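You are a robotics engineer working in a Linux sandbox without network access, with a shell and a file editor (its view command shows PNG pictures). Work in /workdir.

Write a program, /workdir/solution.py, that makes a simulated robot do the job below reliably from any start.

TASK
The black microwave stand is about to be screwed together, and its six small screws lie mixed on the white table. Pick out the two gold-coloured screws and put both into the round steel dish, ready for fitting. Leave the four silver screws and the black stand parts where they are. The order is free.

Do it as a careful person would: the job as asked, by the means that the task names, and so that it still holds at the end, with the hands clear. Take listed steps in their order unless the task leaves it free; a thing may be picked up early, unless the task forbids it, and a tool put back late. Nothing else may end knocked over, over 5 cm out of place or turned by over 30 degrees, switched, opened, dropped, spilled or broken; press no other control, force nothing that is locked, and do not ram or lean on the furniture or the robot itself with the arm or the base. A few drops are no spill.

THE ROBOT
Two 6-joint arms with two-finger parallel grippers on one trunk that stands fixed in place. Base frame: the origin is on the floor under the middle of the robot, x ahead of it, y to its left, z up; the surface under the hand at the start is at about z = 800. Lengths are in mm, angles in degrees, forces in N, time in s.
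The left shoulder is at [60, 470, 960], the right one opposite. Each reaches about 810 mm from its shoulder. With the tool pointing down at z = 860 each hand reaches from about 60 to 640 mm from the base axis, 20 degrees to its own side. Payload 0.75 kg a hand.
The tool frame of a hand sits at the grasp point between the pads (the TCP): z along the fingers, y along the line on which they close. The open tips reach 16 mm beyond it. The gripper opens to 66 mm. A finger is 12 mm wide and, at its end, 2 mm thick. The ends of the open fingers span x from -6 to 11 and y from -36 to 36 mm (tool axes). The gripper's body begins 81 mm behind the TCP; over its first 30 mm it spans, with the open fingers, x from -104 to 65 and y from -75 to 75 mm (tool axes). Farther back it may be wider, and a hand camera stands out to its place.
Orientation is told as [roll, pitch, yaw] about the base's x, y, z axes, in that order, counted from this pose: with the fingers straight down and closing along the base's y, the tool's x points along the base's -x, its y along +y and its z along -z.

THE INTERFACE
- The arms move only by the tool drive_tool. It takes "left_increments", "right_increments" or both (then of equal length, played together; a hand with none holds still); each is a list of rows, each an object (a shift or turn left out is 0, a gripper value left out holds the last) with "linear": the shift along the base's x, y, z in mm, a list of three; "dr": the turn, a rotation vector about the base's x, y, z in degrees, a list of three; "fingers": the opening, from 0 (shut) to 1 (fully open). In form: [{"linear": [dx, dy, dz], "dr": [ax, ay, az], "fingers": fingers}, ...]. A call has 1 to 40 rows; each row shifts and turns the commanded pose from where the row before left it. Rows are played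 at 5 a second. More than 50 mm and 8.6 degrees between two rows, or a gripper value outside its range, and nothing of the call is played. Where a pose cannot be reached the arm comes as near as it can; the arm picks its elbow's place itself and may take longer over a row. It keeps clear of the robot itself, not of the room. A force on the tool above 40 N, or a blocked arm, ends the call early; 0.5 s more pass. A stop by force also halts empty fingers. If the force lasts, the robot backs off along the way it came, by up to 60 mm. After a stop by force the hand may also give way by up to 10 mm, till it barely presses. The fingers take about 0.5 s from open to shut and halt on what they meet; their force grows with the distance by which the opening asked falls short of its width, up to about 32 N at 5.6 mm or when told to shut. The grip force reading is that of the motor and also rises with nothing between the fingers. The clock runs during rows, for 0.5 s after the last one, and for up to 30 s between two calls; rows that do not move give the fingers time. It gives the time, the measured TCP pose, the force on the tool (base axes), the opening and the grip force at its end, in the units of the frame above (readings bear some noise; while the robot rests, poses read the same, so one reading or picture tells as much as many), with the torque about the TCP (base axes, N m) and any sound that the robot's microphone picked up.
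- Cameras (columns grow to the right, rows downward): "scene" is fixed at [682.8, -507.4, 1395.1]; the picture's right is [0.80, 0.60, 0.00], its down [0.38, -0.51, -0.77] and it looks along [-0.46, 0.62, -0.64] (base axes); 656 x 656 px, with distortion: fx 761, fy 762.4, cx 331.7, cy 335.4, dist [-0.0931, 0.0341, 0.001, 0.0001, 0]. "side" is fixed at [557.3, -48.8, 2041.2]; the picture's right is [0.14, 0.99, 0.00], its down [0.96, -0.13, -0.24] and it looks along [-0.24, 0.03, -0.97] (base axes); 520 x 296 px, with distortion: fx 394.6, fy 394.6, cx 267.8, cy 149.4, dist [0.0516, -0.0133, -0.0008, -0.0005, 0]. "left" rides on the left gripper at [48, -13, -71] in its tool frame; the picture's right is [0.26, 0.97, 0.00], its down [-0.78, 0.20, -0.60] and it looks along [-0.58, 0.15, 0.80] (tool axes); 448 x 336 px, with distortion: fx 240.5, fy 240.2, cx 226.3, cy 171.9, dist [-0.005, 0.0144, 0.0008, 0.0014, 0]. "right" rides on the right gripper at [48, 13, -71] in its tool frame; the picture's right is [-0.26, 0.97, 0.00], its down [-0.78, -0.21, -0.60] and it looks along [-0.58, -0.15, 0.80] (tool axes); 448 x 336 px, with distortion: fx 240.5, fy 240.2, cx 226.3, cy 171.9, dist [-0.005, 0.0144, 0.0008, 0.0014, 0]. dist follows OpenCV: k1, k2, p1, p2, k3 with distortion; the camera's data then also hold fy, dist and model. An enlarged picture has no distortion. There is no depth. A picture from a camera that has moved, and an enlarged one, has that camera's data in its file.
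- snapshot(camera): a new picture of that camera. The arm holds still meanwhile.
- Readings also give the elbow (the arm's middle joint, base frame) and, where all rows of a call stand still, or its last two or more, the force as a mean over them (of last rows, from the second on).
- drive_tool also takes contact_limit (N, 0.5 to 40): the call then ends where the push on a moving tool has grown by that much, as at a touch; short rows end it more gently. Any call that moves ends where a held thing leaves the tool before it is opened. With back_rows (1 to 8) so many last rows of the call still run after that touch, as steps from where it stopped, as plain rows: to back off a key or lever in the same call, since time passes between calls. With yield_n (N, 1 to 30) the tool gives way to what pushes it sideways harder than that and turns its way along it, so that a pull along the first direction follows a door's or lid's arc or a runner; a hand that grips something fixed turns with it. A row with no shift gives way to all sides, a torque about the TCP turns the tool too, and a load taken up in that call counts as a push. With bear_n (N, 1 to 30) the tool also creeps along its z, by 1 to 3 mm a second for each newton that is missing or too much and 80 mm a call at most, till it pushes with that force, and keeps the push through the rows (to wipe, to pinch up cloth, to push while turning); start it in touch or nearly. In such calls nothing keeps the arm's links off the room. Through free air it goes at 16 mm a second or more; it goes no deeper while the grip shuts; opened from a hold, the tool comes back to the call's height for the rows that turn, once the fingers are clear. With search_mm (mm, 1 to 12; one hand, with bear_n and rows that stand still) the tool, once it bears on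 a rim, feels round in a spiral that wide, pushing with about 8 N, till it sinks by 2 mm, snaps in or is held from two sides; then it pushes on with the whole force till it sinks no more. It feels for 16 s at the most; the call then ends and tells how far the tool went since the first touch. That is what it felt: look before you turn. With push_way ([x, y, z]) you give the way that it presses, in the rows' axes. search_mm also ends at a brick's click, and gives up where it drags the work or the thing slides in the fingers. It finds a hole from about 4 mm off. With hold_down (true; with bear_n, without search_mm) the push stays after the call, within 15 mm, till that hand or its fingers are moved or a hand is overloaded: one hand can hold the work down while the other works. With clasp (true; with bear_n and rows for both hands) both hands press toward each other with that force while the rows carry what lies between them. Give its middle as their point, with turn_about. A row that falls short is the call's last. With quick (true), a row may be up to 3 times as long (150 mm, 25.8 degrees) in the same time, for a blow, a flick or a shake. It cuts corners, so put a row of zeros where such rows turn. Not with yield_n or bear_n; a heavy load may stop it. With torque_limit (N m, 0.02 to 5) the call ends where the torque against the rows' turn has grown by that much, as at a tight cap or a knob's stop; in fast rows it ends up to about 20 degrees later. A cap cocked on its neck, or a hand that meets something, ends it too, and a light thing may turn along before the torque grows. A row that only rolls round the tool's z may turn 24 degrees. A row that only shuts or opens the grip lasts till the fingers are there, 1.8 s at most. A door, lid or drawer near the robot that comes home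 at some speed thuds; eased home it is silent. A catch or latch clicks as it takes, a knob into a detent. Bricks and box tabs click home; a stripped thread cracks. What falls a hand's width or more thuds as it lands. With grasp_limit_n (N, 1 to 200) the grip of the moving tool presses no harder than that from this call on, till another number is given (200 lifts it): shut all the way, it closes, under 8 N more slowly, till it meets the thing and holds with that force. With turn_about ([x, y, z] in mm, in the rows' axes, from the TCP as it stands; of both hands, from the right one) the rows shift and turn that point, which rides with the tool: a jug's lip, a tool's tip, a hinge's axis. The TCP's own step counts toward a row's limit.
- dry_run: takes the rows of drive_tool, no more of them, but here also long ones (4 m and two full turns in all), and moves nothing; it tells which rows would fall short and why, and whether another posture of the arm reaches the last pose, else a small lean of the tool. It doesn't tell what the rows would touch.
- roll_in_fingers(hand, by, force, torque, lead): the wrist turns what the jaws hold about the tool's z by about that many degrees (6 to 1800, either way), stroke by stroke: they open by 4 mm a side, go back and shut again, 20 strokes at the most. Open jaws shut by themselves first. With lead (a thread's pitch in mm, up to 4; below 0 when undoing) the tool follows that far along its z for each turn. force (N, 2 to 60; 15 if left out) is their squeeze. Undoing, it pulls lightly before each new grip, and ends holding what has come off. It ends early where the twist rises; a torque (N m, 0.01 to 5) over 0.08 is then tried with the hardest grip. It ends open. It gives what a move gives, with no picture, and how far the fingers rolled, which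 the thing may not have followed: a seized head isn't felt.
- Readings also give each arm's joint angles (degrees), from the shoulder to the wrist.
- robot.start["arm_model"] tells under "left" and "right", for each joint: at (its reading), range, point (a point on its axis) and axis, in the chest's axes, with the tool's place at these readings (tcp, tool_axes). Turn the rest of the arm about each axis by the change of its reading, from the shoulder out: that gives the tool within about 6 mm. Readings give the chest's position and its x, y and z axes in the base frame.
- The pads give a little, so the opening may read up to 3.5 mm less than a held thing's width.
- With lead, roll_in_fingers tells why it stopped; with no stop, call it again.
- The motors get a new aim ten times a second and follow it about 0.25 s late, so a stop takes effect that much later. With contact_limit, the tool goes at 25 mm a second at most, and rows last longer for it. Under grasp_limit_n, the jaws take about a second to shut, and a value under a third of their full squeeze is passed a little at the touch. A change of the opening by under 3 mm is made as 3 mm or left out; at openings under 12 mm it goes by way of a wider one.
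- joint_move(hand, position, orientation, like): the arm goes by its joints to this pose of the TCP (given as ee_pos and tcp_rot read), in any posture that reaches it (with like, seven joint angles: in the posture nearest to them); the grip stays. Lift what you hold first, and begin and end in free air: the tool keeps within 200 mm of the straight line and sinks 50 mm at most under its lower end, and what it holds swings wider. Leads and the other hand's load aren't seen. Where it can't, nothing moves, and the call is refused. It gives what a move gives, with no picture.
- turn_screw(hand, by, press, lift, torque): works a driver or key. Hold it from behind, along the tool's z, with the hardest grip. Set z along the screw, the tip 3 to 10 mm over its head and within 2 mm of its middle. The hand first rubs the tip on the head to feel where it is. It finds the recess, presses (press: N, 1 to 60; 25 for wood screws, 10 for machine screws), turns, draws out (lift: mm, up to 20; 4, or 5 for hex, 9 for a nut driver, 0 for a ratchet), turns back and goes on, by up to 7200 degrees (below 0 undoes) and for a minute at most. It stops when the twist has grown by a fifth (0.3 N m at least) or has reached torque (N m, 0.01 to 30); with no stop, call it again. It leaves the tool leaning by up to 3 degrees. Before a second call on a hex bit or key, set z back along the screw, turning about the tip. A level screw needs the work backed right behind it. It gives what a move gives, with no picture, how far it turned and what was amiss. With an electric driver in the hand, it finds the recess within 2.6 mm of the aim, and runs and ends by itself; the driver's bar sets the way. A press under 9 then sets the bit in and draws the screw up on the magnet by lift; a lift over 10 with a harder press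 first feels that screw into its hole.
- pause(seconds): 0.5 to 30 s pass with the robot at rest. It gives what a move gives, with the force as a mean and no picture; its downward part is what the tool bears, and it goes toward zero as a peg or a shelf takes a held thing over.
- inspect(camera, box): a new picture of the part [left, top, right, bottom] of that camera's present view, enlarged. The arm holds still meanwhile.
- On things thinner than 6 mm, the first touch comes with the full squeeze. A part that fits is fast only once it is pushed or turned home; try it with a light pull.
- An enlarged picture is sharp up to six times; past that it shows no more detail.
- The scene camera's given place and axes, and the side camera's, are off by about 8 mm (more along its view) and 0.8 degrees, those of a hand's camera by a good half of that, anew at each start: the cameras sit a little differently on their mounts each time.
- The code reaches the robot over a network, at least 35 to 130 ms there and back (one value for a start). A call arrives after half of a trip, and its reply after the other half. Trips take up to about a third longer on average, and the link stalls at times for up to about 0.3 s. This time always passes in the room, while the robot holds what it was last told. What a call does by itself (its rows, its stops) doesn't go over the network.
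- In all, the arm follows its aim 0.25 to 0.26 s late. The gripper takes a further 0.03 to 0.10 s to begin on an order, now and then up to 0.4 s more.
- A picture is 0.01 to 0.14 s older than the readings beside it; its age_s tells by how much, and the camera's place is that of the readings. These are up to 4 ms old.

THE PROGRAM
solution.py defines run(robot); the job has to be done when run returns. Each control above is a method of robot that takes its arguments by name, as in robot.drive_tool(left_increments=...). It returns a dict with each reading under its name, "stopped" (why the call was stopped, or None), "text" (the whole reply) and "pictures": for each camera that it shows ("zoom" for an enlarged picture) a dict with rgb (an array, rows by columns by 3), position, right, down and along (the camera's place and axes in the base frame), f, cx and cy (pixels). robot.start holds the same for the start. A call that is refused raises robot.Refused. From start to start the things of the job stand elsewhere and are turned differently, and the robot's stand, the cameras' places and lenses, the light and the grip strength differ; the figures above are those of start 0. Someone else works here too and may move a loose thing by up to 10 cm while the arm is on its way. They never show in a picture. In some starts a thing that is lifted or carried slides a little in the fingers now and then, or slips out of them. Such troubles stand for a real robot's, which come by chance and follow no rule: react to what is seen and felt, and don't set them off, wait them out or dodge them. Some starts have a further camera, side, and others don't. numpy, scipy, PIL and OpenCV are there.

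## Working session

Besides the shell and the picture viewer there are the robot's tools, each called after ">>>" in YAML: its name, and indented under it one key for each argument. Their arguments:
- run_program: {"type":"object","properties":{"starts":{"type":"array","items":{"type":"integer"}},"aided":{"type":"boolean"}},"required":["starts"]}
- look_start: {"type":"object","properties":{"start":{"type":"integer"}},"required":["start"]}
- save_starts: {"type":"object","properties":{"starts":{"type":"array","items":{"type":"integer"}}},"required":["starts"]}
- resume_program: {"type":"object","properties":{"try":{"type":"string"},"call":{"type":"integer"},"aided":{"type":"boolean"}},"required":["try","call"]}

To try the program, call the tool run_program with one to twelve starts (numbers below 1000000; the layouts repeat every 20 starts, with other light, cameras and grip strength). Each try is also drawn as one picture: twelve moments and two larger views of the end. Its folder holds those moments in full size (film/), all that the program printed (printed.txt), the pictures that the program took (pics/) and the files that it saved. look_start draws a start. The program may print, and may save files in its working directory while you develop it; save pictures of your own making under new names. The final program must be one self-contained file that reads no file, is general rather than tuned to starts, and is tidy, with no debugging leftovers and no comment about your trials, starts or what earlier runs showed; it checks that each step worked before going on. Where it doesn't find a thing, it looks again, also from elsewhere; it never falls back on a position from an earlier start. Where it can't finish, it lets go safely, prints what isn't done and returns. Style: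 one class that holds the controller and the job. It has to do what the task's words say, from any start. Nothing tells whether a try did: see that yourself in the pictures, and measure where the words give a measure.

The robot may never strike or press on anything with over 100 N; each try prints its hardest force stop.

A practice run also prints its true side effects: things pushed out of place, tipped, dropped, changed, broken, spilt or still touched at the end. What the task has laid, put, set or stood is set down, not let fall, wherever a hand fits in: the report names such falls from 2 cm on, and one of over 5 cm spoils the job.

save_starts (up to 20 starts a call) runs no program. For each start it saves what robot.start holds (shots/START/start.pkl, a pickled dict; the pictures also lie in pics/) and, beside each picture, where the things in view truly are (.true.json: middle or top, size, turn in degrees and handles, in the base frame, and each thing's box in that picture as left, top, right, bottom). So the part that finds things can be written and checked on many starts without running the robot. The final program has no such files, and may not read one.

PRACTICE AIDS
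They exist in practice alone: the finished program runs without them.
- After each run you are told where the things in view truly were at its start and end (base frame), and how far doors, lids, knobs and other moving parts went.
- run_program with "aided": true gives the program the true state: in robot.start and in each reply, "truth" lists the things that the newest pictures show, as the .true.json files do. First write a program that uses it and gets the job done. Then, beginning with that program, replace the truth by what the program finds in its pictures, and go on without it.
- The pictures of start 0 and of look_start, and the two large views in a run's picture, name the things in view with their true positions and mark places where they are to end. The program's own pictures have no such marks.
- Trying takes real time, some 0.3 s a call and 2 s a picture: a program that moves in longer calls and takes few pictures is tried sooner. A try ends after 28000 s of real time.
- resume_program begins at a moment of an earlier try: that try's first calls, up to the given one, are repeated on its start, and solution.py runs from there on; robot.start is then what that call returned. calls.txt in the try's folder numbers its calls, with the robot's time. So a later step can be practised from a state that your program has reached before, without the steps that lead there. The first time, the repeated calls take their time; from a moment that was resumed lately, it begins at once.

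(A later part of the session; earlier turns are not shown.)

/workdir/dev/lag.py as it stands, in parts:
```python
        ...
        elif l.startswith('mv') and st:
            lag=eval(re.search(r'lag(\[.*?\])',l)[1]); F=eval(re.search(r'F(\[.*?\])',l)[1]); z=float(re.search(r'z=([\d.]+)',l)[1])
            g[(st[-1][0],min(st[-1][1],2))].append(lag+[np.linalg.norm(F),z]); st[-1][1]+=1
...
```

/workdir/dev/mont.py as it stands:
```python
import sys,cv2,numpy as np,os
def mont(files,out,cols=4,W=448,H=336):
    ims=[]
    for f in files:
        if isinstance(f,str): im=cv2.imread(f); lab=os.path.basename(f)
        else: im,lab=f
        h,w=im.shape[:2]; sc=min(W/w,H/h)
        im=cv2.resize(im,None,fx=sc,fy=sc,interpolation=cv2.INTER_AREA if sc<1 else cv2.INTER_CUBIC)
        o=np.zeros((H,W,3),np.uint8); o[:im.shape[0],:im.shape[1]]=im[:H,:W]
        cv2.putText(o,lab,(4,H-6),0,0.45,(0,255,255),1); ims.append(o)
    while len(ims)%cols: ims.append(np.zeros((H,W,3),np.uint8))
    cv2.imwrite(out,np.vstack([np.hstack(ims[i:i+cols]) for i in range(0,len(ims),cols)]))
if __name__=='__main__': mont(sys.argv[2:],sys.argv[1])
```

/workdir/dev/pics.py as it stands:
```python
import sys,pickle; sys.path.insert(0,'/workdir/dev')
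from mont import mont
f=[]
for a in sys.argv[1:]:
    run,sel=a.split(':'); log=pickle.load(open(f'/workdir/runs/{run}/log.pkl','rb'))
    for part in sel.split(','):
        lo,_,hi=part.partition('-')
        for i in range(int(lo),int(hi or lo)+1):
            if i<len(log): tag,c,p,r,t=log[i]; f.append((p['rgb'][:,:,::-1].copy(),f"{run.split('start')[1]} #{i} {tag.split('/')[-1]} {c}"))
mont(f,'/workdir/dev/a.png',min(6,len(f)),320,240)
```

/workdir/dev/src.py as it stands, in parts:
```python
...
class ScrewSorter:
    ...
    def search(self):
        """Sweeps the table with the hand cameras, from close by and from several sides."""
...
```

>>> run_program:
  starts: [20,21,22,23,24,25,26,27,28,29,30,31]
  aided: true

```text
start 20: the program ran to its end; ended at 120 s after 107 calls; force stops 0; side effects: none; picture: runs/008_start20/film.png
truly, at the start (base frame, mm): screw middle [440.0, -199.0, 805.0], turned 90.0 degrees; steel parts dish middle [374.0, -73.0, 821.0], turned -65.0 degrees; screw middle [465.0, 119.0, 805.0], turned -116.0 degrees; screw middle [360.0, 81.0, 805.0], turned 90.0 degrees; screw middle [370.0, -259.0, 805.0], turned 90.0 degrees; screw middle [380.0, 181.0, 805.0], turned 90.0 degrees; screw middle [500.0, -279.0, 805.0], turned 90.0 degrees
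truly, at the end (base frame, mm): screw middle [369.0, -95.0, 819.0], turned 92.0 degrees; steel parts dish middle [373.0, -71.0, 821.0], turned -65.0 degrees; screw middle [363.0, -47.0, 819.0], turned -78.0 degrees; screw middle [370.0, -259.0, 805.0], turned 90.0 degrees; screw middle [380.0, 181.0, 805.0], turned 90.0 degrees; screw middle [500.0, -279.0, 805.0], turned 90.0 degrees; screw middle [360.0, 81.0, 805.0], turned 90.0 degrees; steel tray middle [544.0, 515.0, 811.0], turned 90.0 degrees
[('_move_screw', 'right', (510, -125), 70)]
in dish 2 misses 0 pics 25 stops []

start 21: the program ran to its end; ended at 179 s after 151 calls; force stops 0; side effects: none; picture: runs/008_start21/film.png
truly, at the start (base frame, mm): screw middle [490.0, -150.0, 805.0], turned 90.0 degrees; steel parts dish middle [432.0, -15.0, 821.0], turned -92.0 degrees; screw middle [515.0, 169.0, 805.0], turned -116.0 degrees; screw middle [410.0, 130.0, 805.0], turned 90.0 degrees; screw middle [430.0, 230.0, 805.0], turned 90.0 degrees
truly, at the end (base frame, mm): screw middle [419.0, -8.0, 819.0], turned 152.0 degrees; steel parts dish middle [405.0, -33.0, 821.0], turned -96.0 degrees; screw middle [377.0, -26.0, 819.0], turned 51.0 degrees; screw middle [430.0, 230.0, 805.0], turned 90.0 degrees; screw middle [420.0, -210.0, 805.0], turned 90.0 degrees; screw middle [410.0, 130.0, 805.0], turned 90.0 degrees; screw middle [550.0, -230.0, 805.0], turned 90.0 degrees; steel tray middle [594.0, 565.0, 811.0], turned 90.0 degrees
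[('_move_screw', 'left', (530, 80), -75)]
in dish 2 misses 1 pics 41 stops []

start 22: the program ran to its end; ended at 100 s after 85 calls; force stops 0; side effects: dish was pushed out of place; picture: runs/008_start22/film.png
truly, at the start (base frame, mm): screw middle [440.0, -150.0, 805.0], turned 90.0 degrees; steel parts dish middle [372.0, -11.0, 821.0], turned 79.0 degrees; screw middle [465.0, 169.0, 805.0], turned -116.0 degrees; screw middle [380.0, 230.0, 805.0], turned 90.0 degrees; screw middle [360.0, 130.0, 805.0], turned 90.0 degrees; screw middle [370.0, -210.0, 805.0], turned 90.0 degrees; screw middle [500.0, -230.0, 805.0], turned 90.0 degrees; leg frame middle [740.0, 74.0, 809.0], turned 90.0 degrees
truly, at the end (base frame, mm): screw middle [420.0, 20.0, 819.0], turned 91.0 degrees; steel parts dish middle [423.0, 42.0, 821.0], turned 67.0 degrees; screw middle [415.0, 61.0, 819.0], turned -88.0 degrees; screw middle [380.0, 230.0, 805.0], turned 90.0 degrees; screw middle [370.0, -210.0, 805.0], turned 90.0 degrees; screw middle [360.0, 130.0, 805.0], turned 90.0 degrees; screw middle [500.0, -230.0, 805.0], turned 90.0 degrees; steel tray middle [544.0, 565.0, 811.0], turned 90.0 degrees; spoilt card middle [670.0, -450.0, 801.0], its own corners [[694.0, -520.0, 800.0], [720.0, -396.0, 800.0], [646.0, -380.0, 800.0], [620.0, -504.0, 801.0]], 100% lying open
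[('_move_dish', 'left', (70, 60))]
in dish 2 misses 0 pics 22 stops []

start 23: the program ran to its end; ended at 100 s after 83 calls; force stops 0; side effects: dish was pushed out of place; picture: runs/008_start23/film.png
truly, at the start (base frame, mm): screw middle [440.0, -99.0, 805.0], turned 90.0 degrees; steel parts dish middle [439.0, 19.0, 821.0], turned -10.0 degrees; screw middle [465.0, 219.0, 805.0], turned -116.0 degrees; screw middle [360.0, 181.0, 805.0], turned 90.0 degrees; screw middle [370.0, -159.0, 805.0], turned 90.0 degrees; screw middle [379.0, 281.0, 805.0], turned 90.0 degrees; screw middle [500.0, -179.0, 805.0], turned 90.0 degrees
truly, at the end (base frame, mm): screw middle [404.0, 73.0, 819.0], turned 94.0 degrees; steel parts dish middle [410.0, 86.0, 821.0], turned -18.0 degrees; screw middle [407.0, 110.0, 819.0], turned -96.0 degrees; screw middle [379.0, 281.0, 805.0], turned 90.0 degrees; screw middle [360.0, 181.0, 805.0], turned 90.0 degrees; screw middle [370.0, -159.0, 805.0], turned 90.0 degrees; screw middle [500.0, -179.0, 805.0], turned 90.0 degrees; spoilt card middle [670.0, -400.0, 801.0], its own corners [[694.0, -470.0, 800.0], [720.0, -346.0, 800.0], [646.0, -330.0, 800.0], [620.0, -454.0, 801.0]], 100% lying open
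[('_move_dish', 'left', (-20, 80))]
in dish 2 misses 0 pics 22 stops []

start 24: the program ran to its end; ended at 150 s after 140 calls; force stops 0; side effects: none; picture: runs/008_start24/film.png
truly, at the start (base frame, mm): screw middle [440.0, -150.0, 805.0], turned 90.0 degrees; steel parts dish middle [403.0, -44.0, 821.0], turned -7.0 degrees; screw middle [465.0, 169.0, 805.0], turned -116.0 degrees; screw middle [370.0, -210.0, 805.0], turned 90.0 degrees; screw middle [500.0, -230.0, 805.0], turned 90.0 degrees; screw middle [360.0, 130.0, 805.0], turned 90.0 degrees; screw middle [380.0, 230.0, 805.0], turned 90.0 degrees
truly, at the end (base frame, mm): screw middle [386.0, -59.0, 819.0], turned 97.0 degrees; steel parts dish middle [403.0, -44.0, 821.0], turned -6.0 degrees; screw middle [410.0, -21.0, 819.0], turned 78.0 degrees; screw middle [370.0, -210.0, 805.0], turned 90.0 degrees; screw middle [380.0, 230.0, 805.0], turned 90.0 degrees; screw middle [360.0, 130.0, 805.0], turned 90.0 degrees; screw middle [500.0, -230.0, 805.0], turned 90.0 degrees; steel tray middle [544.0, 565.0, 811.0], turned 90.0 degrees; spoilt card middle [670.0, -450.0, 801.0], its own corners [[694.0, -520.0, 800.0], [720.0, -396.0, 800.0], [646.0, -380.0, 800.0], [620.0, -504.0, 801.0]], 100% lying open
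[('_drop', 'pick', 0.8)]
in dish 2 misses 2 pics 39 stops []

start 25: the program ran to its end; ended at 140 s after 129 calls; force stops 0; side effects: none; picture: runs/008_start25/film.png
truly, at the start (base frame, mm): screw middle [440.0, -150.0, 805.0], turned 90.0 degrees; steel parts dish middle [398.0, -21.0, 821.0], turned -157.0 degrees; screw middle [465.0, 169.0, 805.0], turned -116.0 degrees; screw middle [370.0, -210.0, 805.0], turned 90.0 degrees; screw middle [360.0, 130.0, 805.0], turned 90.0 degrees; screw middle [500.0, -230.0, 805.0], turned 90.0 degrees; screw middle [380.0, 230.0, 805.0], turned 90.0 degrees
truly, at the end (base frame, mm): screw middle [395.0, -38.0, 819.0], turned -76.0 degrees; steel parts dish middle [398.0, -18.0, 821.0], turned -157.0 degrees; screw middle [399.0, 12.0, 819.0], turned -97.0 degrees; screw middle [380.0, 230.0, 805.0], turned 90.0 degrees; screw middle [370.0, -210.0, 805.0], turned 90.0 degrees; screw middle [360.0, 130.0, 805.0], turned 90.0 degrees; screw middle [500.0, -230.0, 805.0], turned 90.0 degrees; steel tray middle [544.0, 565.0, 811.0], turned 90.0 degrees; spoilt card middle [670.0, -450.0, 801.0], its own corners [[694.0, -520.0, 800.0], [720.0, -396.0, 800.0], [646.0, -380.0, 800.0], [620.0, -504.0, 801.0]], 100% lying open
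[('_drop', 'carry', 0.3)]
in dish 2 misses 0 pics 40 stops []

start 26: the program ran to its end; ended at 143 s after 131 calls; force stops 0; side effects: none; picture: runs/008_start26/film.png
truly, at the start (base frame, mm): screw middle [440.0, -199.0, 805.0], turned 90.0 degrees; steel parts dish middle [424.0, -76.0, 821.0], turned -155.0 degrees; screw middle [465.0, 119.0, 805.0], turned -116.0 degrees; screw middle [360.0, 81.0, 805.0], turned 90.0 degrees; screw middle [380.0, 181.0, 805.0], turned 90.0 degrees; screw middle [370.0, -259.0, 805.0], turned 90.0 degrees; screw middle [500.0, -279.0, 805.0], turned 90.0 degrees
truly, at the end (base frame, mm): screw middle [409.0, -85.0, 819.0], turned -88.0 degrees; steel parts dish middle [423.0, -74.0, 821.0], turned -154.0 degrees; screw middle [425.0, -53.0, 819.0], turned 62.0 degrees; screw middle [370.0, -259.0, 805.0], turned 90.0 degrees; screw middle [380.0, 181.0, 805.0], turned 90.0 degrees; screw middle [500.0, -279.0, 805.0], turned 90.0 degrees; screw middle [360.0, 81.0, 805.0], turned 90.0 degrees; steel tray middle [544.0, 515.0, 811.0], turned 90.0 degrees
[('_drop', 'carry', 0.5)]
in dish 2 misses 0 pics 41 stops []

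start 27: the program ran to its end; ended at 181 s after 160 calls; force stops 0; side effects: none; picture: runs/008_start27/film.png
truly, at the start (base frame, mm): screw middle [440.0, -199.0, 805.0], turned 90.0 degrees; steel parts dish middle [369.0, -59.0, 821.0], turned -76.0 degrees; screw middle [465.0, 119.0, 805.0], turned -116.0 degrees; screw middle [360.0, 81.0, 805.0], turned 90.0 degrees; screw middle [380.0, 181.0, 805.0], turned 90.0 degrees; screw middle [370.0, -259.0, 805.0], turned 90.0 degrees; screw middle [500.0, -279.0, 805.0], turned 90.0 degrees
truly, at the end (base frame, mm): screw middle [352.0, -72.0, 819.0], turned 110.0 degrees; steel parts dish middle [369.0, -59.0, 821.0], turned -76.0 degrees; screw middle [369.0, -39.0, 819.0], turned -86.0 degrees; screw middle [370.0, -259.0, 805.0], turned 90.0 degrees; screw middle [380.0, 181.0, 805.0], turned 90.0 degrees; screw middle [500.0, -279.0, 805.0], turned 90.0 degrees; screw middle [360.0, 81.0, 805.0], turned 90.0 degrees; steel tray middle [544.0, 515.0, 811.0], turned 90.0 degrees
[('_drop', 'carry', 0.6)]
in dish 2 misses 2 pics 56 stops []

start 28: the program ran to its end; ended at 78 s after 65 calls; force stops 0; side effects: screw was let fall 4 cm into its place; screw was let fall 4 cm into its place; picture: runs/008_start28/film.png
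truly, at the start (base frame, mm): screw middle [440.0, -150.0, 805.0], turned 90.0 degrees; steel parts dish middle [385.0, -31.0, 821.0], turned -68.0 degrees; screw middle [465.0, 169.0, 805.0], turned -116.0 degrees; screw middle [370.0, -210.0, 805.0], turned 90.0 degrees; screw middle [500.0, -230.0, 805.0], turned 90.0 degrees; screw middle [360.0, 130.0, 805.0], turned 90.0 degrees; screw middle [380.0, 230.0, 805.0], turned 90.0 degrees
truly, at the end (base frame, mm): screw middle [394.0, -77.0, 819.0], turned 89.0 degrees; steel parts dish middle [385.0, -31.0, 821.0], turned -68.0 degrees; screw middle [400.0, -9.0, 819.0], turned -52.0 degrees; screw middle [380.0, 230.0, 805.0], turned 90.0 degrees; screw middle [370.0, -210.0, 805.0], turned 90.0 degrees; screw middle [360.0, 130.0, 805.0], turned 90.0 degrees; screw middle [500.0, -230.0, 805.0], turned 90.0 degrees; steel tray middle [544.0, 565.0, 811.0], turned 90.0 degrees; spoilt card middle [670.0, -450.0, 801.0], its own corners [[694.0, -520.0, 800.0], [720.0, -396.0, 800.0], [646.0, -380.0, 800.0], [620.0, -504.0, 801.0]], 100% lying open
[('_drop', 'carry', 0.9)]
in dish 2 misses 1 pics 27 stops []

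start 29: the program ran to its end; ended at 94 s after 87 calls; force stops 0; side effects: none; picture: runs/008_start29/film.png
truly, at the start (base frame, mm): screw middle [440.0, -200.0, 805.0], turned 90.0 degrees; steel parts dish middle [415.0, -85.0, 821.0], turned 174.0 degrees; screw middle [465.0, 119.0, 805.0], turned -116.0 degrees; screw middle [360.0, 80.0, 805.0], turned 90.0 degrees; screw middle [380.0, 180.0, 805.0], turned 90.0 degrees; screw middle [370.0, -260.0, 805.0], turned 90.0 degrees; screw middle [500.0, -280.0, 805.0], turned 90.0 degrees; leg frame middle [740.0, 24.0, 809.0], turned 90.0 degrees
truly, at the end (base frame, mm): screw middle [402.0, -100.0, 819.0], turned 95.0 degrees; steel parts dish middle [414.0, -81.0, 821.0], turned 173.0 degrees; screw middle [405.0, -64.0, 819.0], turned -96.0 degrees; screw middle [370.0, -260.0, 805.0], turned 90.0 degrees; screw middle [380.0, 180.0, 805.0], turned 90.0 degrees; screw middle [500.0, -280.0, 805.0], turned 90.0 degrees; screw middle [360.0, 80.0, 805.0], turned 90.0 degrees; steel tray middle [544.0, 515.0, 811.0], turned 90.0 degrees
[('_wrong_dish', (30, 90))]
in dish 2 misses 0 pics 28 stops []

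start 30: the program ran to its end; ended at 127 s after 110 calls; force stops 0; side effects: none; picture: runs/008_start30/film.png
truly, at the start (base frame, mm): screw middle [440.0, -100.0, 805.0], turned 90.0 degrees; steel parts dish middle [410.0, 40.0, 821.0], turned 115.0 degrees; screw middle [465.0, 219.0, 805.0], turned -116.0 degrees; screw middle [360.0, 180.0, 805.0], turned 90.0 degrees; screw middle [380.0, 280.0, 805.0], turned 90.0 degrees; screw middle [370.0, -160.0, 805.0], turned 90.0 degrees; screw middle [500.0, -180.0, 805.0], turned 90.0 degrees; leg frame middle [740.0, 124.0, 809.0], turned 90.0 degrees
truly, at the end (base frame, mm): screw middle [401.0, 23.0, 819.0], turned 95.0 degrees; steel parts dish middle [410.0, 44.0, 821.0], turned 115.0 degrees; screw middle [402.0, 69.0, 819.0], turned -85.0 degrees; screw middle [380.0, 280.0, 805.0], turned 90.0 degrees; screw middle [360.0, 180.0, 805.0], turned 90.0 degrees; screw middle [370.0, -160.0, 805.0], turned 90.0 degrees; screw middle [500.0, -180.0, 805.0], turned 90.0 degrees; spoilt card middle [670.0, -400.0, 801.0], its own corners [[694.0, -470.0, 800.0], [720.0, -346.0, 800.0], [646.0, -330.0, 800.0], [620.0, -454.0, 801.0]], 100% lying open
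[('_move_screw', 'right', (440, -52), 15), ('_no_side',)]
in dish 2 misses 0 pics 26 stops []

start 31: the program ran to its end; ended at 126 s after 109 calls; force stops 0; side effects: none; picture: runs/008_start31/film.png
truly, at the start (base frame, mm): screw middle [490.0, -100.0, 805.0], turned 90.0 degrees; steel parts dish middle [429.0, 33.0, 821.0], turned -158.0 degrees; screw middle [515.0, 219.0, 805.0], turned -116.0 degrees; screw middle [420.0, -160.0, 805.0], turned 90.0 degrees; screw middle [410.0, 180.0, 805.0], turned 90.0 degrees; screw middle [550.0, -180.0, 805.0], turned 90.0 degrees; screw middle [430.0, 280.0, 805.0], turned 90.0 degrees
truly, at the end (base frame, mm): screw middle [421.0, 10.0, 819.0], turned 92.0 degrees; steel parts dish middle [426.0, 29.0, 821.0], turned -157.0 degrees; screw middle [414.0, 48.0, 819.0], turned -97.0 degrees; screw middle [430.0, 280.0, 805.0], turned 90.0 degrees; screw middle [410.0, 180.0, 805.0], turned 90.0 degrees; screw middle [420.0, -160.0, 805.0], turned 90.0 degrees; screw middle [550.0, -180.0, 805.0], turned 90.0 degrees
[('_move_screw', 'left', (490, 125), -35), ('_no_side',)]
in dish 2 misses 0 pics 25 stops []
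```

```bash
cd /workdir && cat > dev/tr.py <<'E'
import sys,re
run=sys.argv[1]; lo,hi=(int(x) for x in sys.argv[2].split('-')); on=lo==0; prev=None
L=open(f'/workdir/runs/{run}/trace.txt').read().split('\n')
for i,l in enumerate(L):
    m=re.match(r'\s*PIC (\d+)',l)
    if m:
        n=int(m[1]); on=lo<=n<=hi
        if n>hi: break
        l=l[:l.index('PIC')]+' '.join(l.split()[:3])+' '+' '.join(re.findall(r'dish\[.*?\]',l)+re.findall(r'crew\[.*?\]',l)[:int(sys.argv[3]) if len(sys.argv)>3 else 1])
    if not on or re.match(r'\s*(cal|> (straddle|pick|park|release|survey))',l): continue
    if 'mv ' in l and 'mv ' in L[i-1] and 'mv ' in L[i+1] and len(L[i+1])-len(L[i+1].lstrip())==len(l)-len(l.lstrip()) and 'w=0' not in l: continue
    l=re.sub(r'\.\d+(?=[,\] ])',lambda m:m[0] if 0 else '',l) if 'mv ' in l else re.sub(r' (area|width|length)=(\d+)\.\d+',r' \1=\2',l)
    print(l.replace(', ',',').replace('middle=','').replace('  ',' ')[:190])
E
python3 dev/tr.py 008_start21 0-60 | grep -E "PIC|=====" | awk '{print $2,$3,$4,$5}' | uniq -f2 | head -20; python3 dev/tr.py 008_start21 17-27
```

```text
0 left dish[432,-15,821] crew[490,-150,805]
staged   
6 right dish[432,-15,821] crew[490,-150,805]
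11 right dish[432,-15,821] crew[485,-154,866]
12 right dish[432,-15,821] crew[410,-39,872]
13 right dish[432,-16,821] crew[423,-46,819]
24 right dish[433,-17,821] crew[426,-45,819]
25 right dish[441,-16,832] crew[478,7,818]
26 right dish[416,-29,821] crew[450,-2,819]
28 right dish[419,-29,826] crew[462,4,817]
29 scene dish[406,-36,821] crew[419,-9,819]
40 left dish[405,-33,821] crew[419,-8,819]
PIC 17 right dish[432,-16,821] crew[423,-46,819]
 find_dish scene {[451.0,-39.0] score=0.51}
 find_dish side {[433.0,-9.0] score=0.52}
 find_dish left None
 find_dish right None
 find_gold scene [{[435.5,-56.6] axis=[0.97,-0.26] length=29 width=14 area=222 strength=0.16},{[542.6,69.8] axis=[-0.39,0.92] length=30 width=9 area=149 strength=0.15}]
 find_gold side [{[437.2,-40.0] axis=[0.99,-0.12] length=26 width=11 area=148 strength=0.11}]
 find_gold left []
 find_gold right [{[429.2,-59.5] axis=[-0.98,0.21] length=28 width=8 area=207 strength=0.21}]
< survey {[429.2,-59.5] axis=[-0.98,0.21] length=28 width=8 area=207 strength=0.21}
> look_into_dish [right]
 mv r t=91 aim[[420,-24,926],R[8,-6,-0]] lag[-2,-1,-1] z=925 F[-17,-23,-5] w=65 g=0 
 PIC 18 right dish[432,-16,821] crew[423,-46,819]
 find_dish right {[439.0,-22.5] score=0.54}
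 find_gold right [{[428.5,-52.8] axis=[0.95,-0.31] length=38 width=10 area=232 strength=0.23},{[524.0,61.8] axis=[-0.3,0.95] length=10 width=4 area=37 strength=0.12}]
< look_into_dish [[-10.5,-30.3]]
  mv r t=93 aim[[395,-101,902],R[24,-15,-12]] lag[-3,-2,-13] z=888 F[11,15,-2] w=24 g=0 
  PIC 19 right dish[432,-16,821] crew[423,-46,819]
  find_dish right {[428.5,-19.5] score=0.36}
  find_gold right [{[429.2,-42.5] axis=[-0.99,0.17] length=38 width=5 area=184 strength=0.20},{[515.6,87.5] axis=[-0.01,1.0] length=22 width=15 area=220 strength=0.24}]
  mv r t=97 aim[[460,14,902],R[-24,-33,91]] lag[-5,-1,-3] z=899 F[-12,-14,0] w=24 g=0 
  PIC 20 right dish[432,-16,821] crew[423,-46,819]
  find_dish right {[430.0,-16.5] score=0.38}
  find_gold right [{[521.0,82.6] axis=[-0.24,0.97] length=37 width=15 area=306 strength=0.21}]
  mv r t=99 aim[[499,-5,902],R[-18,-36,104]] lag[-5,-1,-3] z=899 F[-18,-14,0] w=24 g=0 
  PIC 21 right dish[432,-16,821] crew[423,-46,819]
  find_dish right {[433.0,-28.5] score=0.40}
  find_gold right [{[519.5,73.2] axis=[-0.27,0.96] length=39 width=12 area=278 strength=0.21}]
  mv r t=101 aim[[500,-15,902],R[-18,-36,106]] lag[-1,1,-3] z=899 F[1,2,1] w=24 g=0 
  PIC 22 right dish[432,-16,821] crew[423,-46,819]
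  find_dish right {[433.0,-30.0] score=0.43}
  find_gold right [{[519.3,71.7] axis=[-0.28,0.96] length=39 width=12 area=279 strength=0.21}]
  mv r t=104 aim[[509,20,855],R[-18,-36,106]] lag[-4,-4,-4] z=851 F[-18,-16,2] w=24 g=0 
  PIC 23 right dish[432,-16,821] crew[423,-46,819]
  find_gold right [{[518.7,74.4] axis=[-0.24,0.97] length=42 width=13 area=308 strength=0.21}]
  mv r t=106 aim[[520,58,817],R[-15,-36,104]] lag[2,-4,4] z=821 F[-23,-20,5] w=24 g=0 
  PIC 24 right dish[433,-17,821] crew[426,-45,819]
  find_gold right [{[521.4,77.5] axis=[-0.24,0.97] length=43 width=13 area=326 strength=0.22}]
  > feel_table [right,[519.5,78.4,797.7],24.00]
   mv r t=108 aim[[519,75,801],R[-15,-36,104]] lag[9,-6,9] z=811 F[-19,-20,7] w=23 g=0 
   mv r t=109 aim[[519,75,798],R[-15,-36,104]] lag[7,-4,13] z=811 F[-8,-13,10] w=23 g=0 
  < feel_table True
  PIC 25 right dish[441,-16,832] crew[478,7,818]
  find_gold right [{[520.0,63.8] axis=[-0.22,0.98] length=36 width=9 area=209 strength=0.24}]
  mv r t=111 aim[[506,9,882],R[-15,-36,104]] lag[-3,-1,-27] z=854 F[21,20,-5] w=24 g=0 
  mv r t=114 aim[[508,19,864],R[-15,-36,103]] lag[-3,-3,-4] z=859 F[-18,-16,1] w=24 g=0 
  PIC 26 right dish[416,-29,821] crew[450,-2,819]
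  find_gold right [{[517.2,62.2] axis=[-0.26,0.97] length=36 width=11 area=245 strength=0.23}]
  mv r t=117 aim[[519,46,826],R[-15,-36,105]] lag[-3,-2,-4] z=821 F[-25,-20,1] w=24 g=0 
  PIC 27 right dish[416,-29,821] crew[450,-2,819]
  find_gold right [{[517.7,59.9] axis=[-0.23,0.97] length=37 width=11 area=241 strength=0.23}]
  > feel_table [right,[522.1,58.8,806.0],24.00]
   mv r t=118 aim[[521,55,810],R[-15,-36,105]] lag[-0,-3,0] z=810 F[-24,-22,5] w=24 g=0 
   mv r t=121 aim[[521,55,798],R[-15,-36,105]] lag[3,-1,10] z=808 F[4,3,8] w=24 g=0 
  < feel_table True
```

```bash
cd /workdir && python3 dev/tr.py 008_start27 0-60 | grep -E "feel_table|< pick|< straddle|< survey|staged|w=0|w=1[0-2]" | cut -c1-150; python3 dev/tr.py 008_start28 0-60 | grep -E "< pick|< straddle|< survey|staged|< look" | cut -c1-150; python3 dev/pics.py 008_start27:11-14,20-23,40-49
```

```text
======== staged
< survey {[447.1,-189.0] axis=[1.0,-0.01] length=34 width=11 area=217 strength=0.20}
  > feel_table [right,[439.1,-197.8,800.0],24.00]
  < feel_table True
 < straddle True
< pick True
  mv r t=25 aim[[383,-115,871],R[0,0,-3]] lag[-3,-2,0] z=871 F[-12,-13,-0] w=0 g=25 staged slip
 mv r t=26 aim[[383,-115,916],R[0,0,-3]] lag[-5,-4,-21] z=895 F[1,-0,-8] w=0 g=25 
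 mv r t=29 aim[[383,-115,871],R[0,0,-3]] lag[-2,-0,5] z=876 F[2,0,6] w=0 g=25 
< survey {[425.7,-141.9] axis=[-0.97,0.24] length=35 width=11 area=239 strength=0.20}
  > feel_table [right,[430.4,-157.9,801.5],24.00]
  < feel_table True
 < straddle True
< pick True
< survey {[468.4,126.3] axis=[-0.85,0.53] length=39 width=11 area=263 strength=0.17}
  > feel_table [left,[469.8,116.2,800.0],24.00]
  < feel_table True
 < straddle True
< pick True
  mv l t=95 aim[[411,26,870],R[-5,-3,-11]] lag[-5,4,-11] z=858 F[3,-3,-0] w=0 g=25 staged slip
 mv l t=96 aim[[411,26,915],R[-5,-3,-11]] lag[-4,2,-22] z=893 F[-0,1,-7] w=0 g=25 
 mv l t=98 aim[[411,26,870],R[-5,-3,-11]] lag[-3,-0,-4] z=866 F[7,-10,4] w=0 g=26 
< survey {[474.3,10.4] axis=[-0.99,-0.15] length=32 width=9 area=168 strength=0.21}
  > feel_table [left,[470.3,13.6,800.4],24.00]
  < feel_table False
 < straddle False
< pick False
< survey {[474.9,10.7] axis=[0.99,0.15] length=29 width=8 area=136 strength=0.21}
  > feel_table [left,[468.7,14.4,800.4],18.00]
  < feel_table False
 < straddle False
< pick False
< survey {[469.1,17.8] axis=[-1.0,-0.08] length=35 width=11 area=214 strength=0.16}
  > feel_table [left,[469.1,13.4,800.4],24.00]
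  < feel_table True
 < straddle True
< pick True
======== staged
< survey {[435.3,-145.6] axis=[1.0,-0.04] length=39 width=10 area=241 strength=0.22}
< look_into_dish []
 < straddle True
< pick True
  mv r t=24 aim[[387,-64,867],R[0,0,-0]] lag[-3,-1,1] z=868 F[-4,-5,1] w=0 g=16 staged slip
< survey {[399.3,-67.5] axis=[0.97,0.23] length=40 width=13 area=341 strength=0.25}
< look_into_dish [[10.1,-46.7]]
 < straddle False
< pick False
< survey {[462.4,182.2] axis=[-0.9,0.43] length=36 width=10 area=227 strength=0.17}
< look_into_dish [[9.8,-45.5]]
 < straddle True
< pick True
  mv l t=64 aim[[378,3,867],R[-3,-2,-3]] lag[-3,1,1] z=868 F[-8,12,-0] w=0 g=16 staged slip
< survey {[399.4,-67.5] axis=[0.98,0.21] length=40 width=12 area=319 strength=0.27}
< look_into_dish [[14.2,21.5],[9.8,-46.7]]
```

View /workdir/dev/a.png

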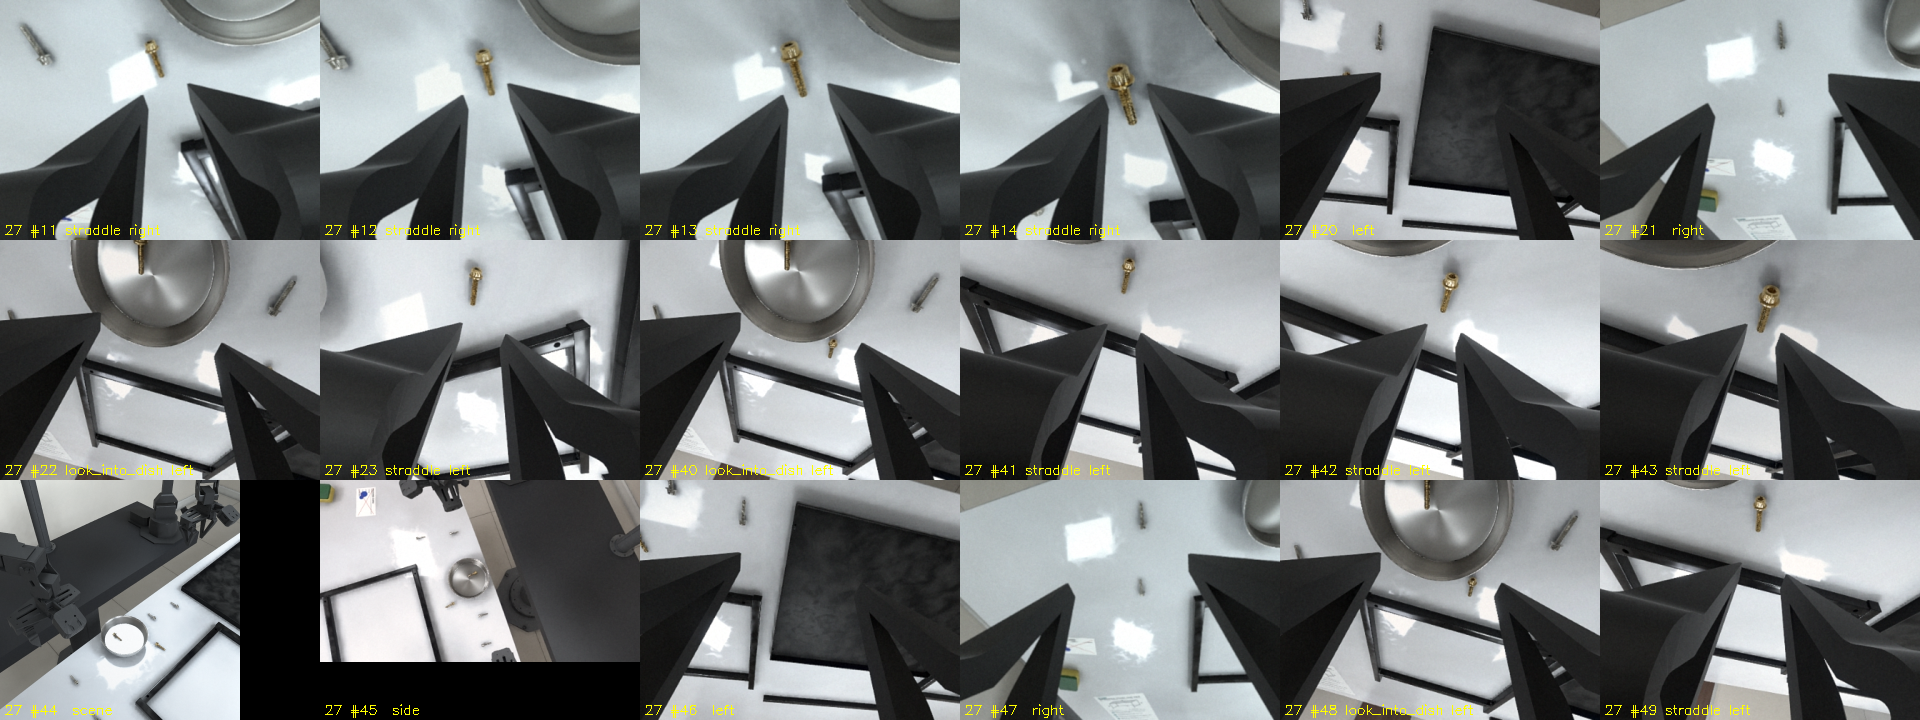

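```bash
cd /workdir && grep -A9 "> feel_table \[left, \[4[67].\.., 1[34]\." runs/008_start27/trace.txt | grep -E "mv|feel" | cut -c1-140
```

```text
    > feel_table [left, [470.3, 13.6, 800.4], 24.00]
      mv l t=114.3 aim[[469.4, 13.8, 804.4], R[-6.0, -12.0, 11.0]] lag[-3.5, 1.7, 9.8] z=814.2 F[-16.3, 19.0, 3.2] w=24.1 g=0.0 
      mv l t=115.1 aim[[469.4, 13.8, 801.4], R[-6.0, -12.0, 11.0]] lag[-2.6, 0.1, 12.0] z=813.4 F[-9.0, 10.1, 3.0] w=24.1 g=0.1 
    < feel_table False
  mv l t=116.9 aim[[452.2, 18.7, 876.4], R[-6.0, -12.0, 11.0]] lag[0.1, 6.3, -14.7] z=861.7 F[-0.6, 0.1, -8.1] w=24.1 g=0.0 
  mv l t=120.1 aim[[350.0, 270.0, 1015.0], R[0.0, 0.0, 0.0]] lag[3.7, -4.2, 7.8] z=1022.8 F[11.9, -8.4, 3.0] w=65.9 g=0.0 
    > feel_table [left, [468.7, 14.4, 800.4], 18.00]
      mv l t=132.6 aim[[467.8, 14.7, 804.4], R[-6.0, -12.0, 11.0]] lag[-3.4, 0.4, 10.2] z=814.6 F[-16.0, 19.1, 0.7] w=18.2 g=0.1 
      mv l t=133.4 aim[[467.8, 14.7, 801.4], R[-6.0, -12.0, 11.0]] lag[-2.9, -0.3, 10.5] z=811.9 F[-14.7, 16.7, 1.3] w=18.2 g=0.0 
      mv l t=134.2 aim[[467.8, 14.7, 798.4], R[-6.0, -12.0, 11.0]] lag[-1.4, -1.6, 13.1] z=811.4 F[-0.5, 0.1, 4.0] w=18.2 g=0.1 
    < feel_table False
  mv l t=136.2 aim[[449.9, 19.8, 876.4], R[-6.0, -12.0, 11.0]] lag[0.4, 5.3, -14.1] z=862.3 F[0.3, 0.2, -8.6] w=18.2 g=0.1 
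  mv l t=139.4 aim[[350.0, 270.0, 1015.0], R[0.0, 0.0, 0.0]] lag[2.5, -3.7, 9.2] z=1024.2 F[12.0, -8.7, 2.9] w=65.9 g=0.0 
    > feel_table [left, [469.1, 13.4, 800.4], 24.00]
      mv l t=151.7 aim[[468.1, 13.6, 804.4], R[-6.0, -12.0, 12.0]] lag[-3.4, 0.1, 10.6] z=815.0 F[-15.9, 19.1, 0.8] w=24.1 g=0.0 
      mv l t=152.5 aim[[468.1, 13.6, 801.4], R[-6.0, -12.0, 12.0]] lag[-2.3, -0.2, 9.9] z=811.3 F[-12.2, 13.9, 1.9] w=24.1 g=0.1 
      mv l t=153.3 aim[[468.1, 13.6, 798.4], R[-6.0, -12.0, 12.0]] lag[-1.4, -1.3, 11.7] z=810.0 F[1.0, -1.1, 4.1] w=24.1 g=0.0 
      mv l t=154.1 aim[[468.1, 13.6, 795.4], R[-6.0, -12.0, 12.0]] lag[-1.0, -1.9, 13.9] z=809.2 F[0.4, -1.8, 4.7] w=24.1 g=0.1 
    < feel_table True
```

```bash
cd /workdir && cat > dev/touch.py <<'E'
import re,glob,sys,numpy as np
import matplotlib; matplotlib.use('Agg'); import matplotlib.pyplot as P
rows=[]
for f in glob.glob('/workdir/runs/'+sys.argv[1]+'/trace.txt'):
    cur=None
    for l in open(f):
        l=l.strip()
        if l.startswith(('> feel_table','> set_down')): cur=[]; kind=l.split()[1]
        elif l.startswith(('< feel_table','< set_down')):
            for i in range(1,len(cur)): rows.append((cur[i-1][0]-cur[i][0],cur[i][1],cur[i][2],i==len(cur)-1,cur[i][0]-cur[-1][0],cur[i][0]-(800 if kind=='feel_table' else 814),'start27' in f and '008' in f))
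            cur=None
        elif l.startswith('mv') and cur is not None:
            cur.append((float(re.search(r'z=([\d.]+)',l)[1]),eval(re.search(r'lag(\[.*?\])',l)[1])[2],eval(re.search(r'F(\[.*?\])',l)[1])[2]))
a=np.array(rows,float); fig,ax=P.subplots(1,3,figsize=(16,5))
c=np.where(a[:,6]>0,'g',np.where(a[:,3]>0,'r',np.where(a[:,4]<1.5,'orange','b')))
ax[0].scatter(a[:,0],a[:,2],c=c,s=8); ax[0].set(xlabel='progress',ylabel='Fz'); ax[1].scatter(a[:,1],a[:,2],c=c,s=8); ax[1].set(xlabel='lag',ylabel='Fz'); ax[2].scatter(a[:,5],a[:,2],c=c,s=8); ax[2].set(xlabel='height',ylabel='Fz')
P.tight_layout(); P.savefig('/workdir/dev/a.png',dpi=90)
E
python3 dev/touch.py '00[5678]*'
```

```text
Traceback (most recent call last):
  File "/workdir/dev/touch.py", line 2, in <module>
    import matplotlib; matplotlib.use('Agg'); import matplotlib.pyplot as P
    ^^^^^^^^^^^^^^^^^
ModuleNotFoundError: No module named 'matplotlib'
```

View /workdir/dev/a.png

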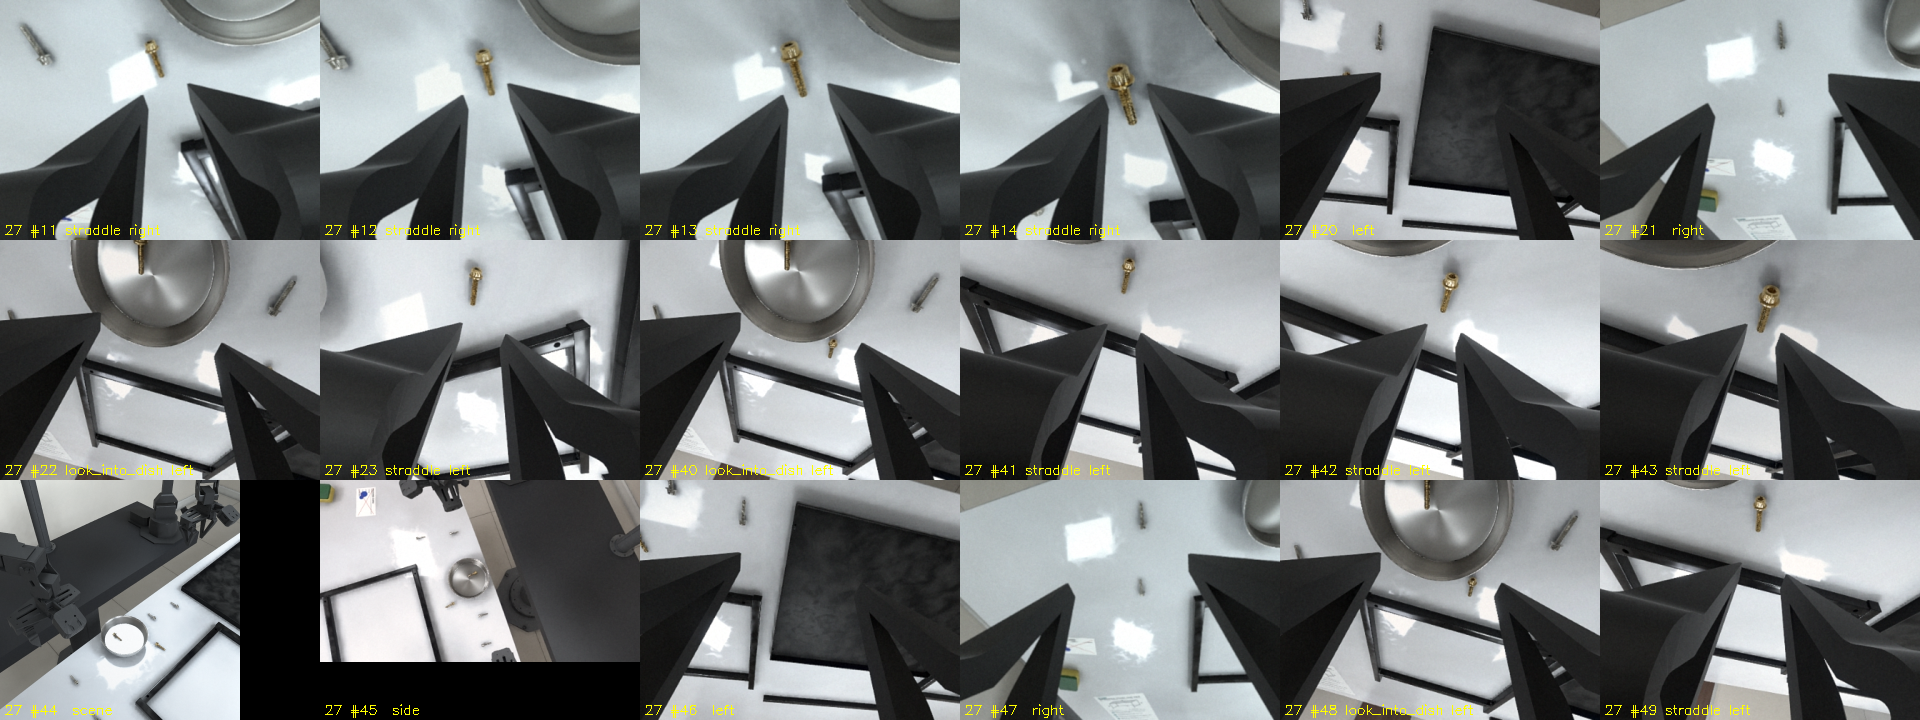

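```bash
cd /workdir && sed -i '/matplotlib/d; /^a=np.array/,$d' dev/touch.py && cat >> dev/touch.py <<'E'
a=np.array(rows,float); ok=a[:,6]==0; q=[0,2,10,50,90,98,100]
free=a[ok&(a[:,4]>2.5)]; last=a[ok&(a[:,3]>0)]
for n,b in (('free',free),('last',last)):
    print(n,len(b))
    for i,k in enumerate(['progress','lag','Fz']): print('  ',k,np.percentile(b[:,i],q).round(1))
print('slow free',free[free[:,0]<1.5][:,[0,1,2,4]].round(1).tolist())
print('weak last',last[last[:,2]<9][:,[0,1,2,5]].round(1).tolist())
E
python3 dev/touch.py '00[5678]*'
```

```text
free 466
   progress [-0.2  1.   1.9  3.   3.8  4.5  5.7]
   lag [-2.   2.   3.4  5.9  8.1 20.2 22.2]
   Fz [ 1.3  3.5  4.4  5.4  6.2  6.7 10.1]
last 164
   progress [-0.3 -0.1  0.   0.1  0.6  0.9  0.9]
   lag [ 8.   8.1  8.4  9.5 11.7 13.4 23.7]
   Fz [ 5.8  7.5  9.  11.6 15.3 16.8 19.3]
slow free [[0.6, 6.8, 5.1, 13.9], [1.1, 3.7, 3.6, 3.4], [1.3, 4.7, 4.1, 6.4], [0.2, 7.5, 5.2, 3.2], [1.4, 6.7, 5.7, 7.3], [1.2, 4.4, 5.9, 12.9], [1.0, 7.1, 5.4, 9.2], [1.2, 4.4, 4.9, 4.9], [1.2, 5.4, 4.6, 12.8], [0.7, 7.6, 5.6, 12.1], [1.1, 3.6, 5.8, 8.3], [0.0, 1.9, 5.0, 10.3], [1.4, 5.2, 10.1, 2.6], [1.3, 7.8, 6.0, 13.0], [1.2, 8.8, 5.7, 9.7], [1.3, 9.0, 5.8, 3.3], [0.5, 0.9, 2.2, 7.7], [1.1, 4.1, 4.9, 4.9], [1.3, 5.8, 5.2, 3.6], [1.0, 6.1, 4.6, 10.0], [1.3, 4.0, 5.8, 5.6], [-0.2, 1.2, 4.2, 5.2], [1.0, 3.2, 5.4, 4.2], [1.0, 3.4, 4.9, 10.9], [0.2, 4.6, 4.0, 3.2], [1.3, 5.2, 5.1, 6.7]]
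weak last [[0.1, 10.2, 8.4, 4.8], [0.9, 9.5, 7.9, 5.0], [0.0, 9.5, 6.4, 2.3], [0.9, 9.9, 8.7, 10.9], [0.5, 8.5, 7.7, 0.5], [0.2, 8.4, 5.8, 12.7], [0.7, 10.1, 8.8, 8.1], [0.0, 8.0, 8.5, 2.7], [0.2, 12.0, 8.6, 0.8], [0.4, 8.2, 7.4, 2.8], [0.4, 9.9, 7.4, 1.1], [0.1, 8.1, 8.7, -0.8], [0.0, 10.6, 8.4, 0.9], [0.0, 10.6, 7.9, 0.7], [0.6, 8.8, 8.5, 0.8], [0.3, 10.5, 8.0, 3.3]]
```

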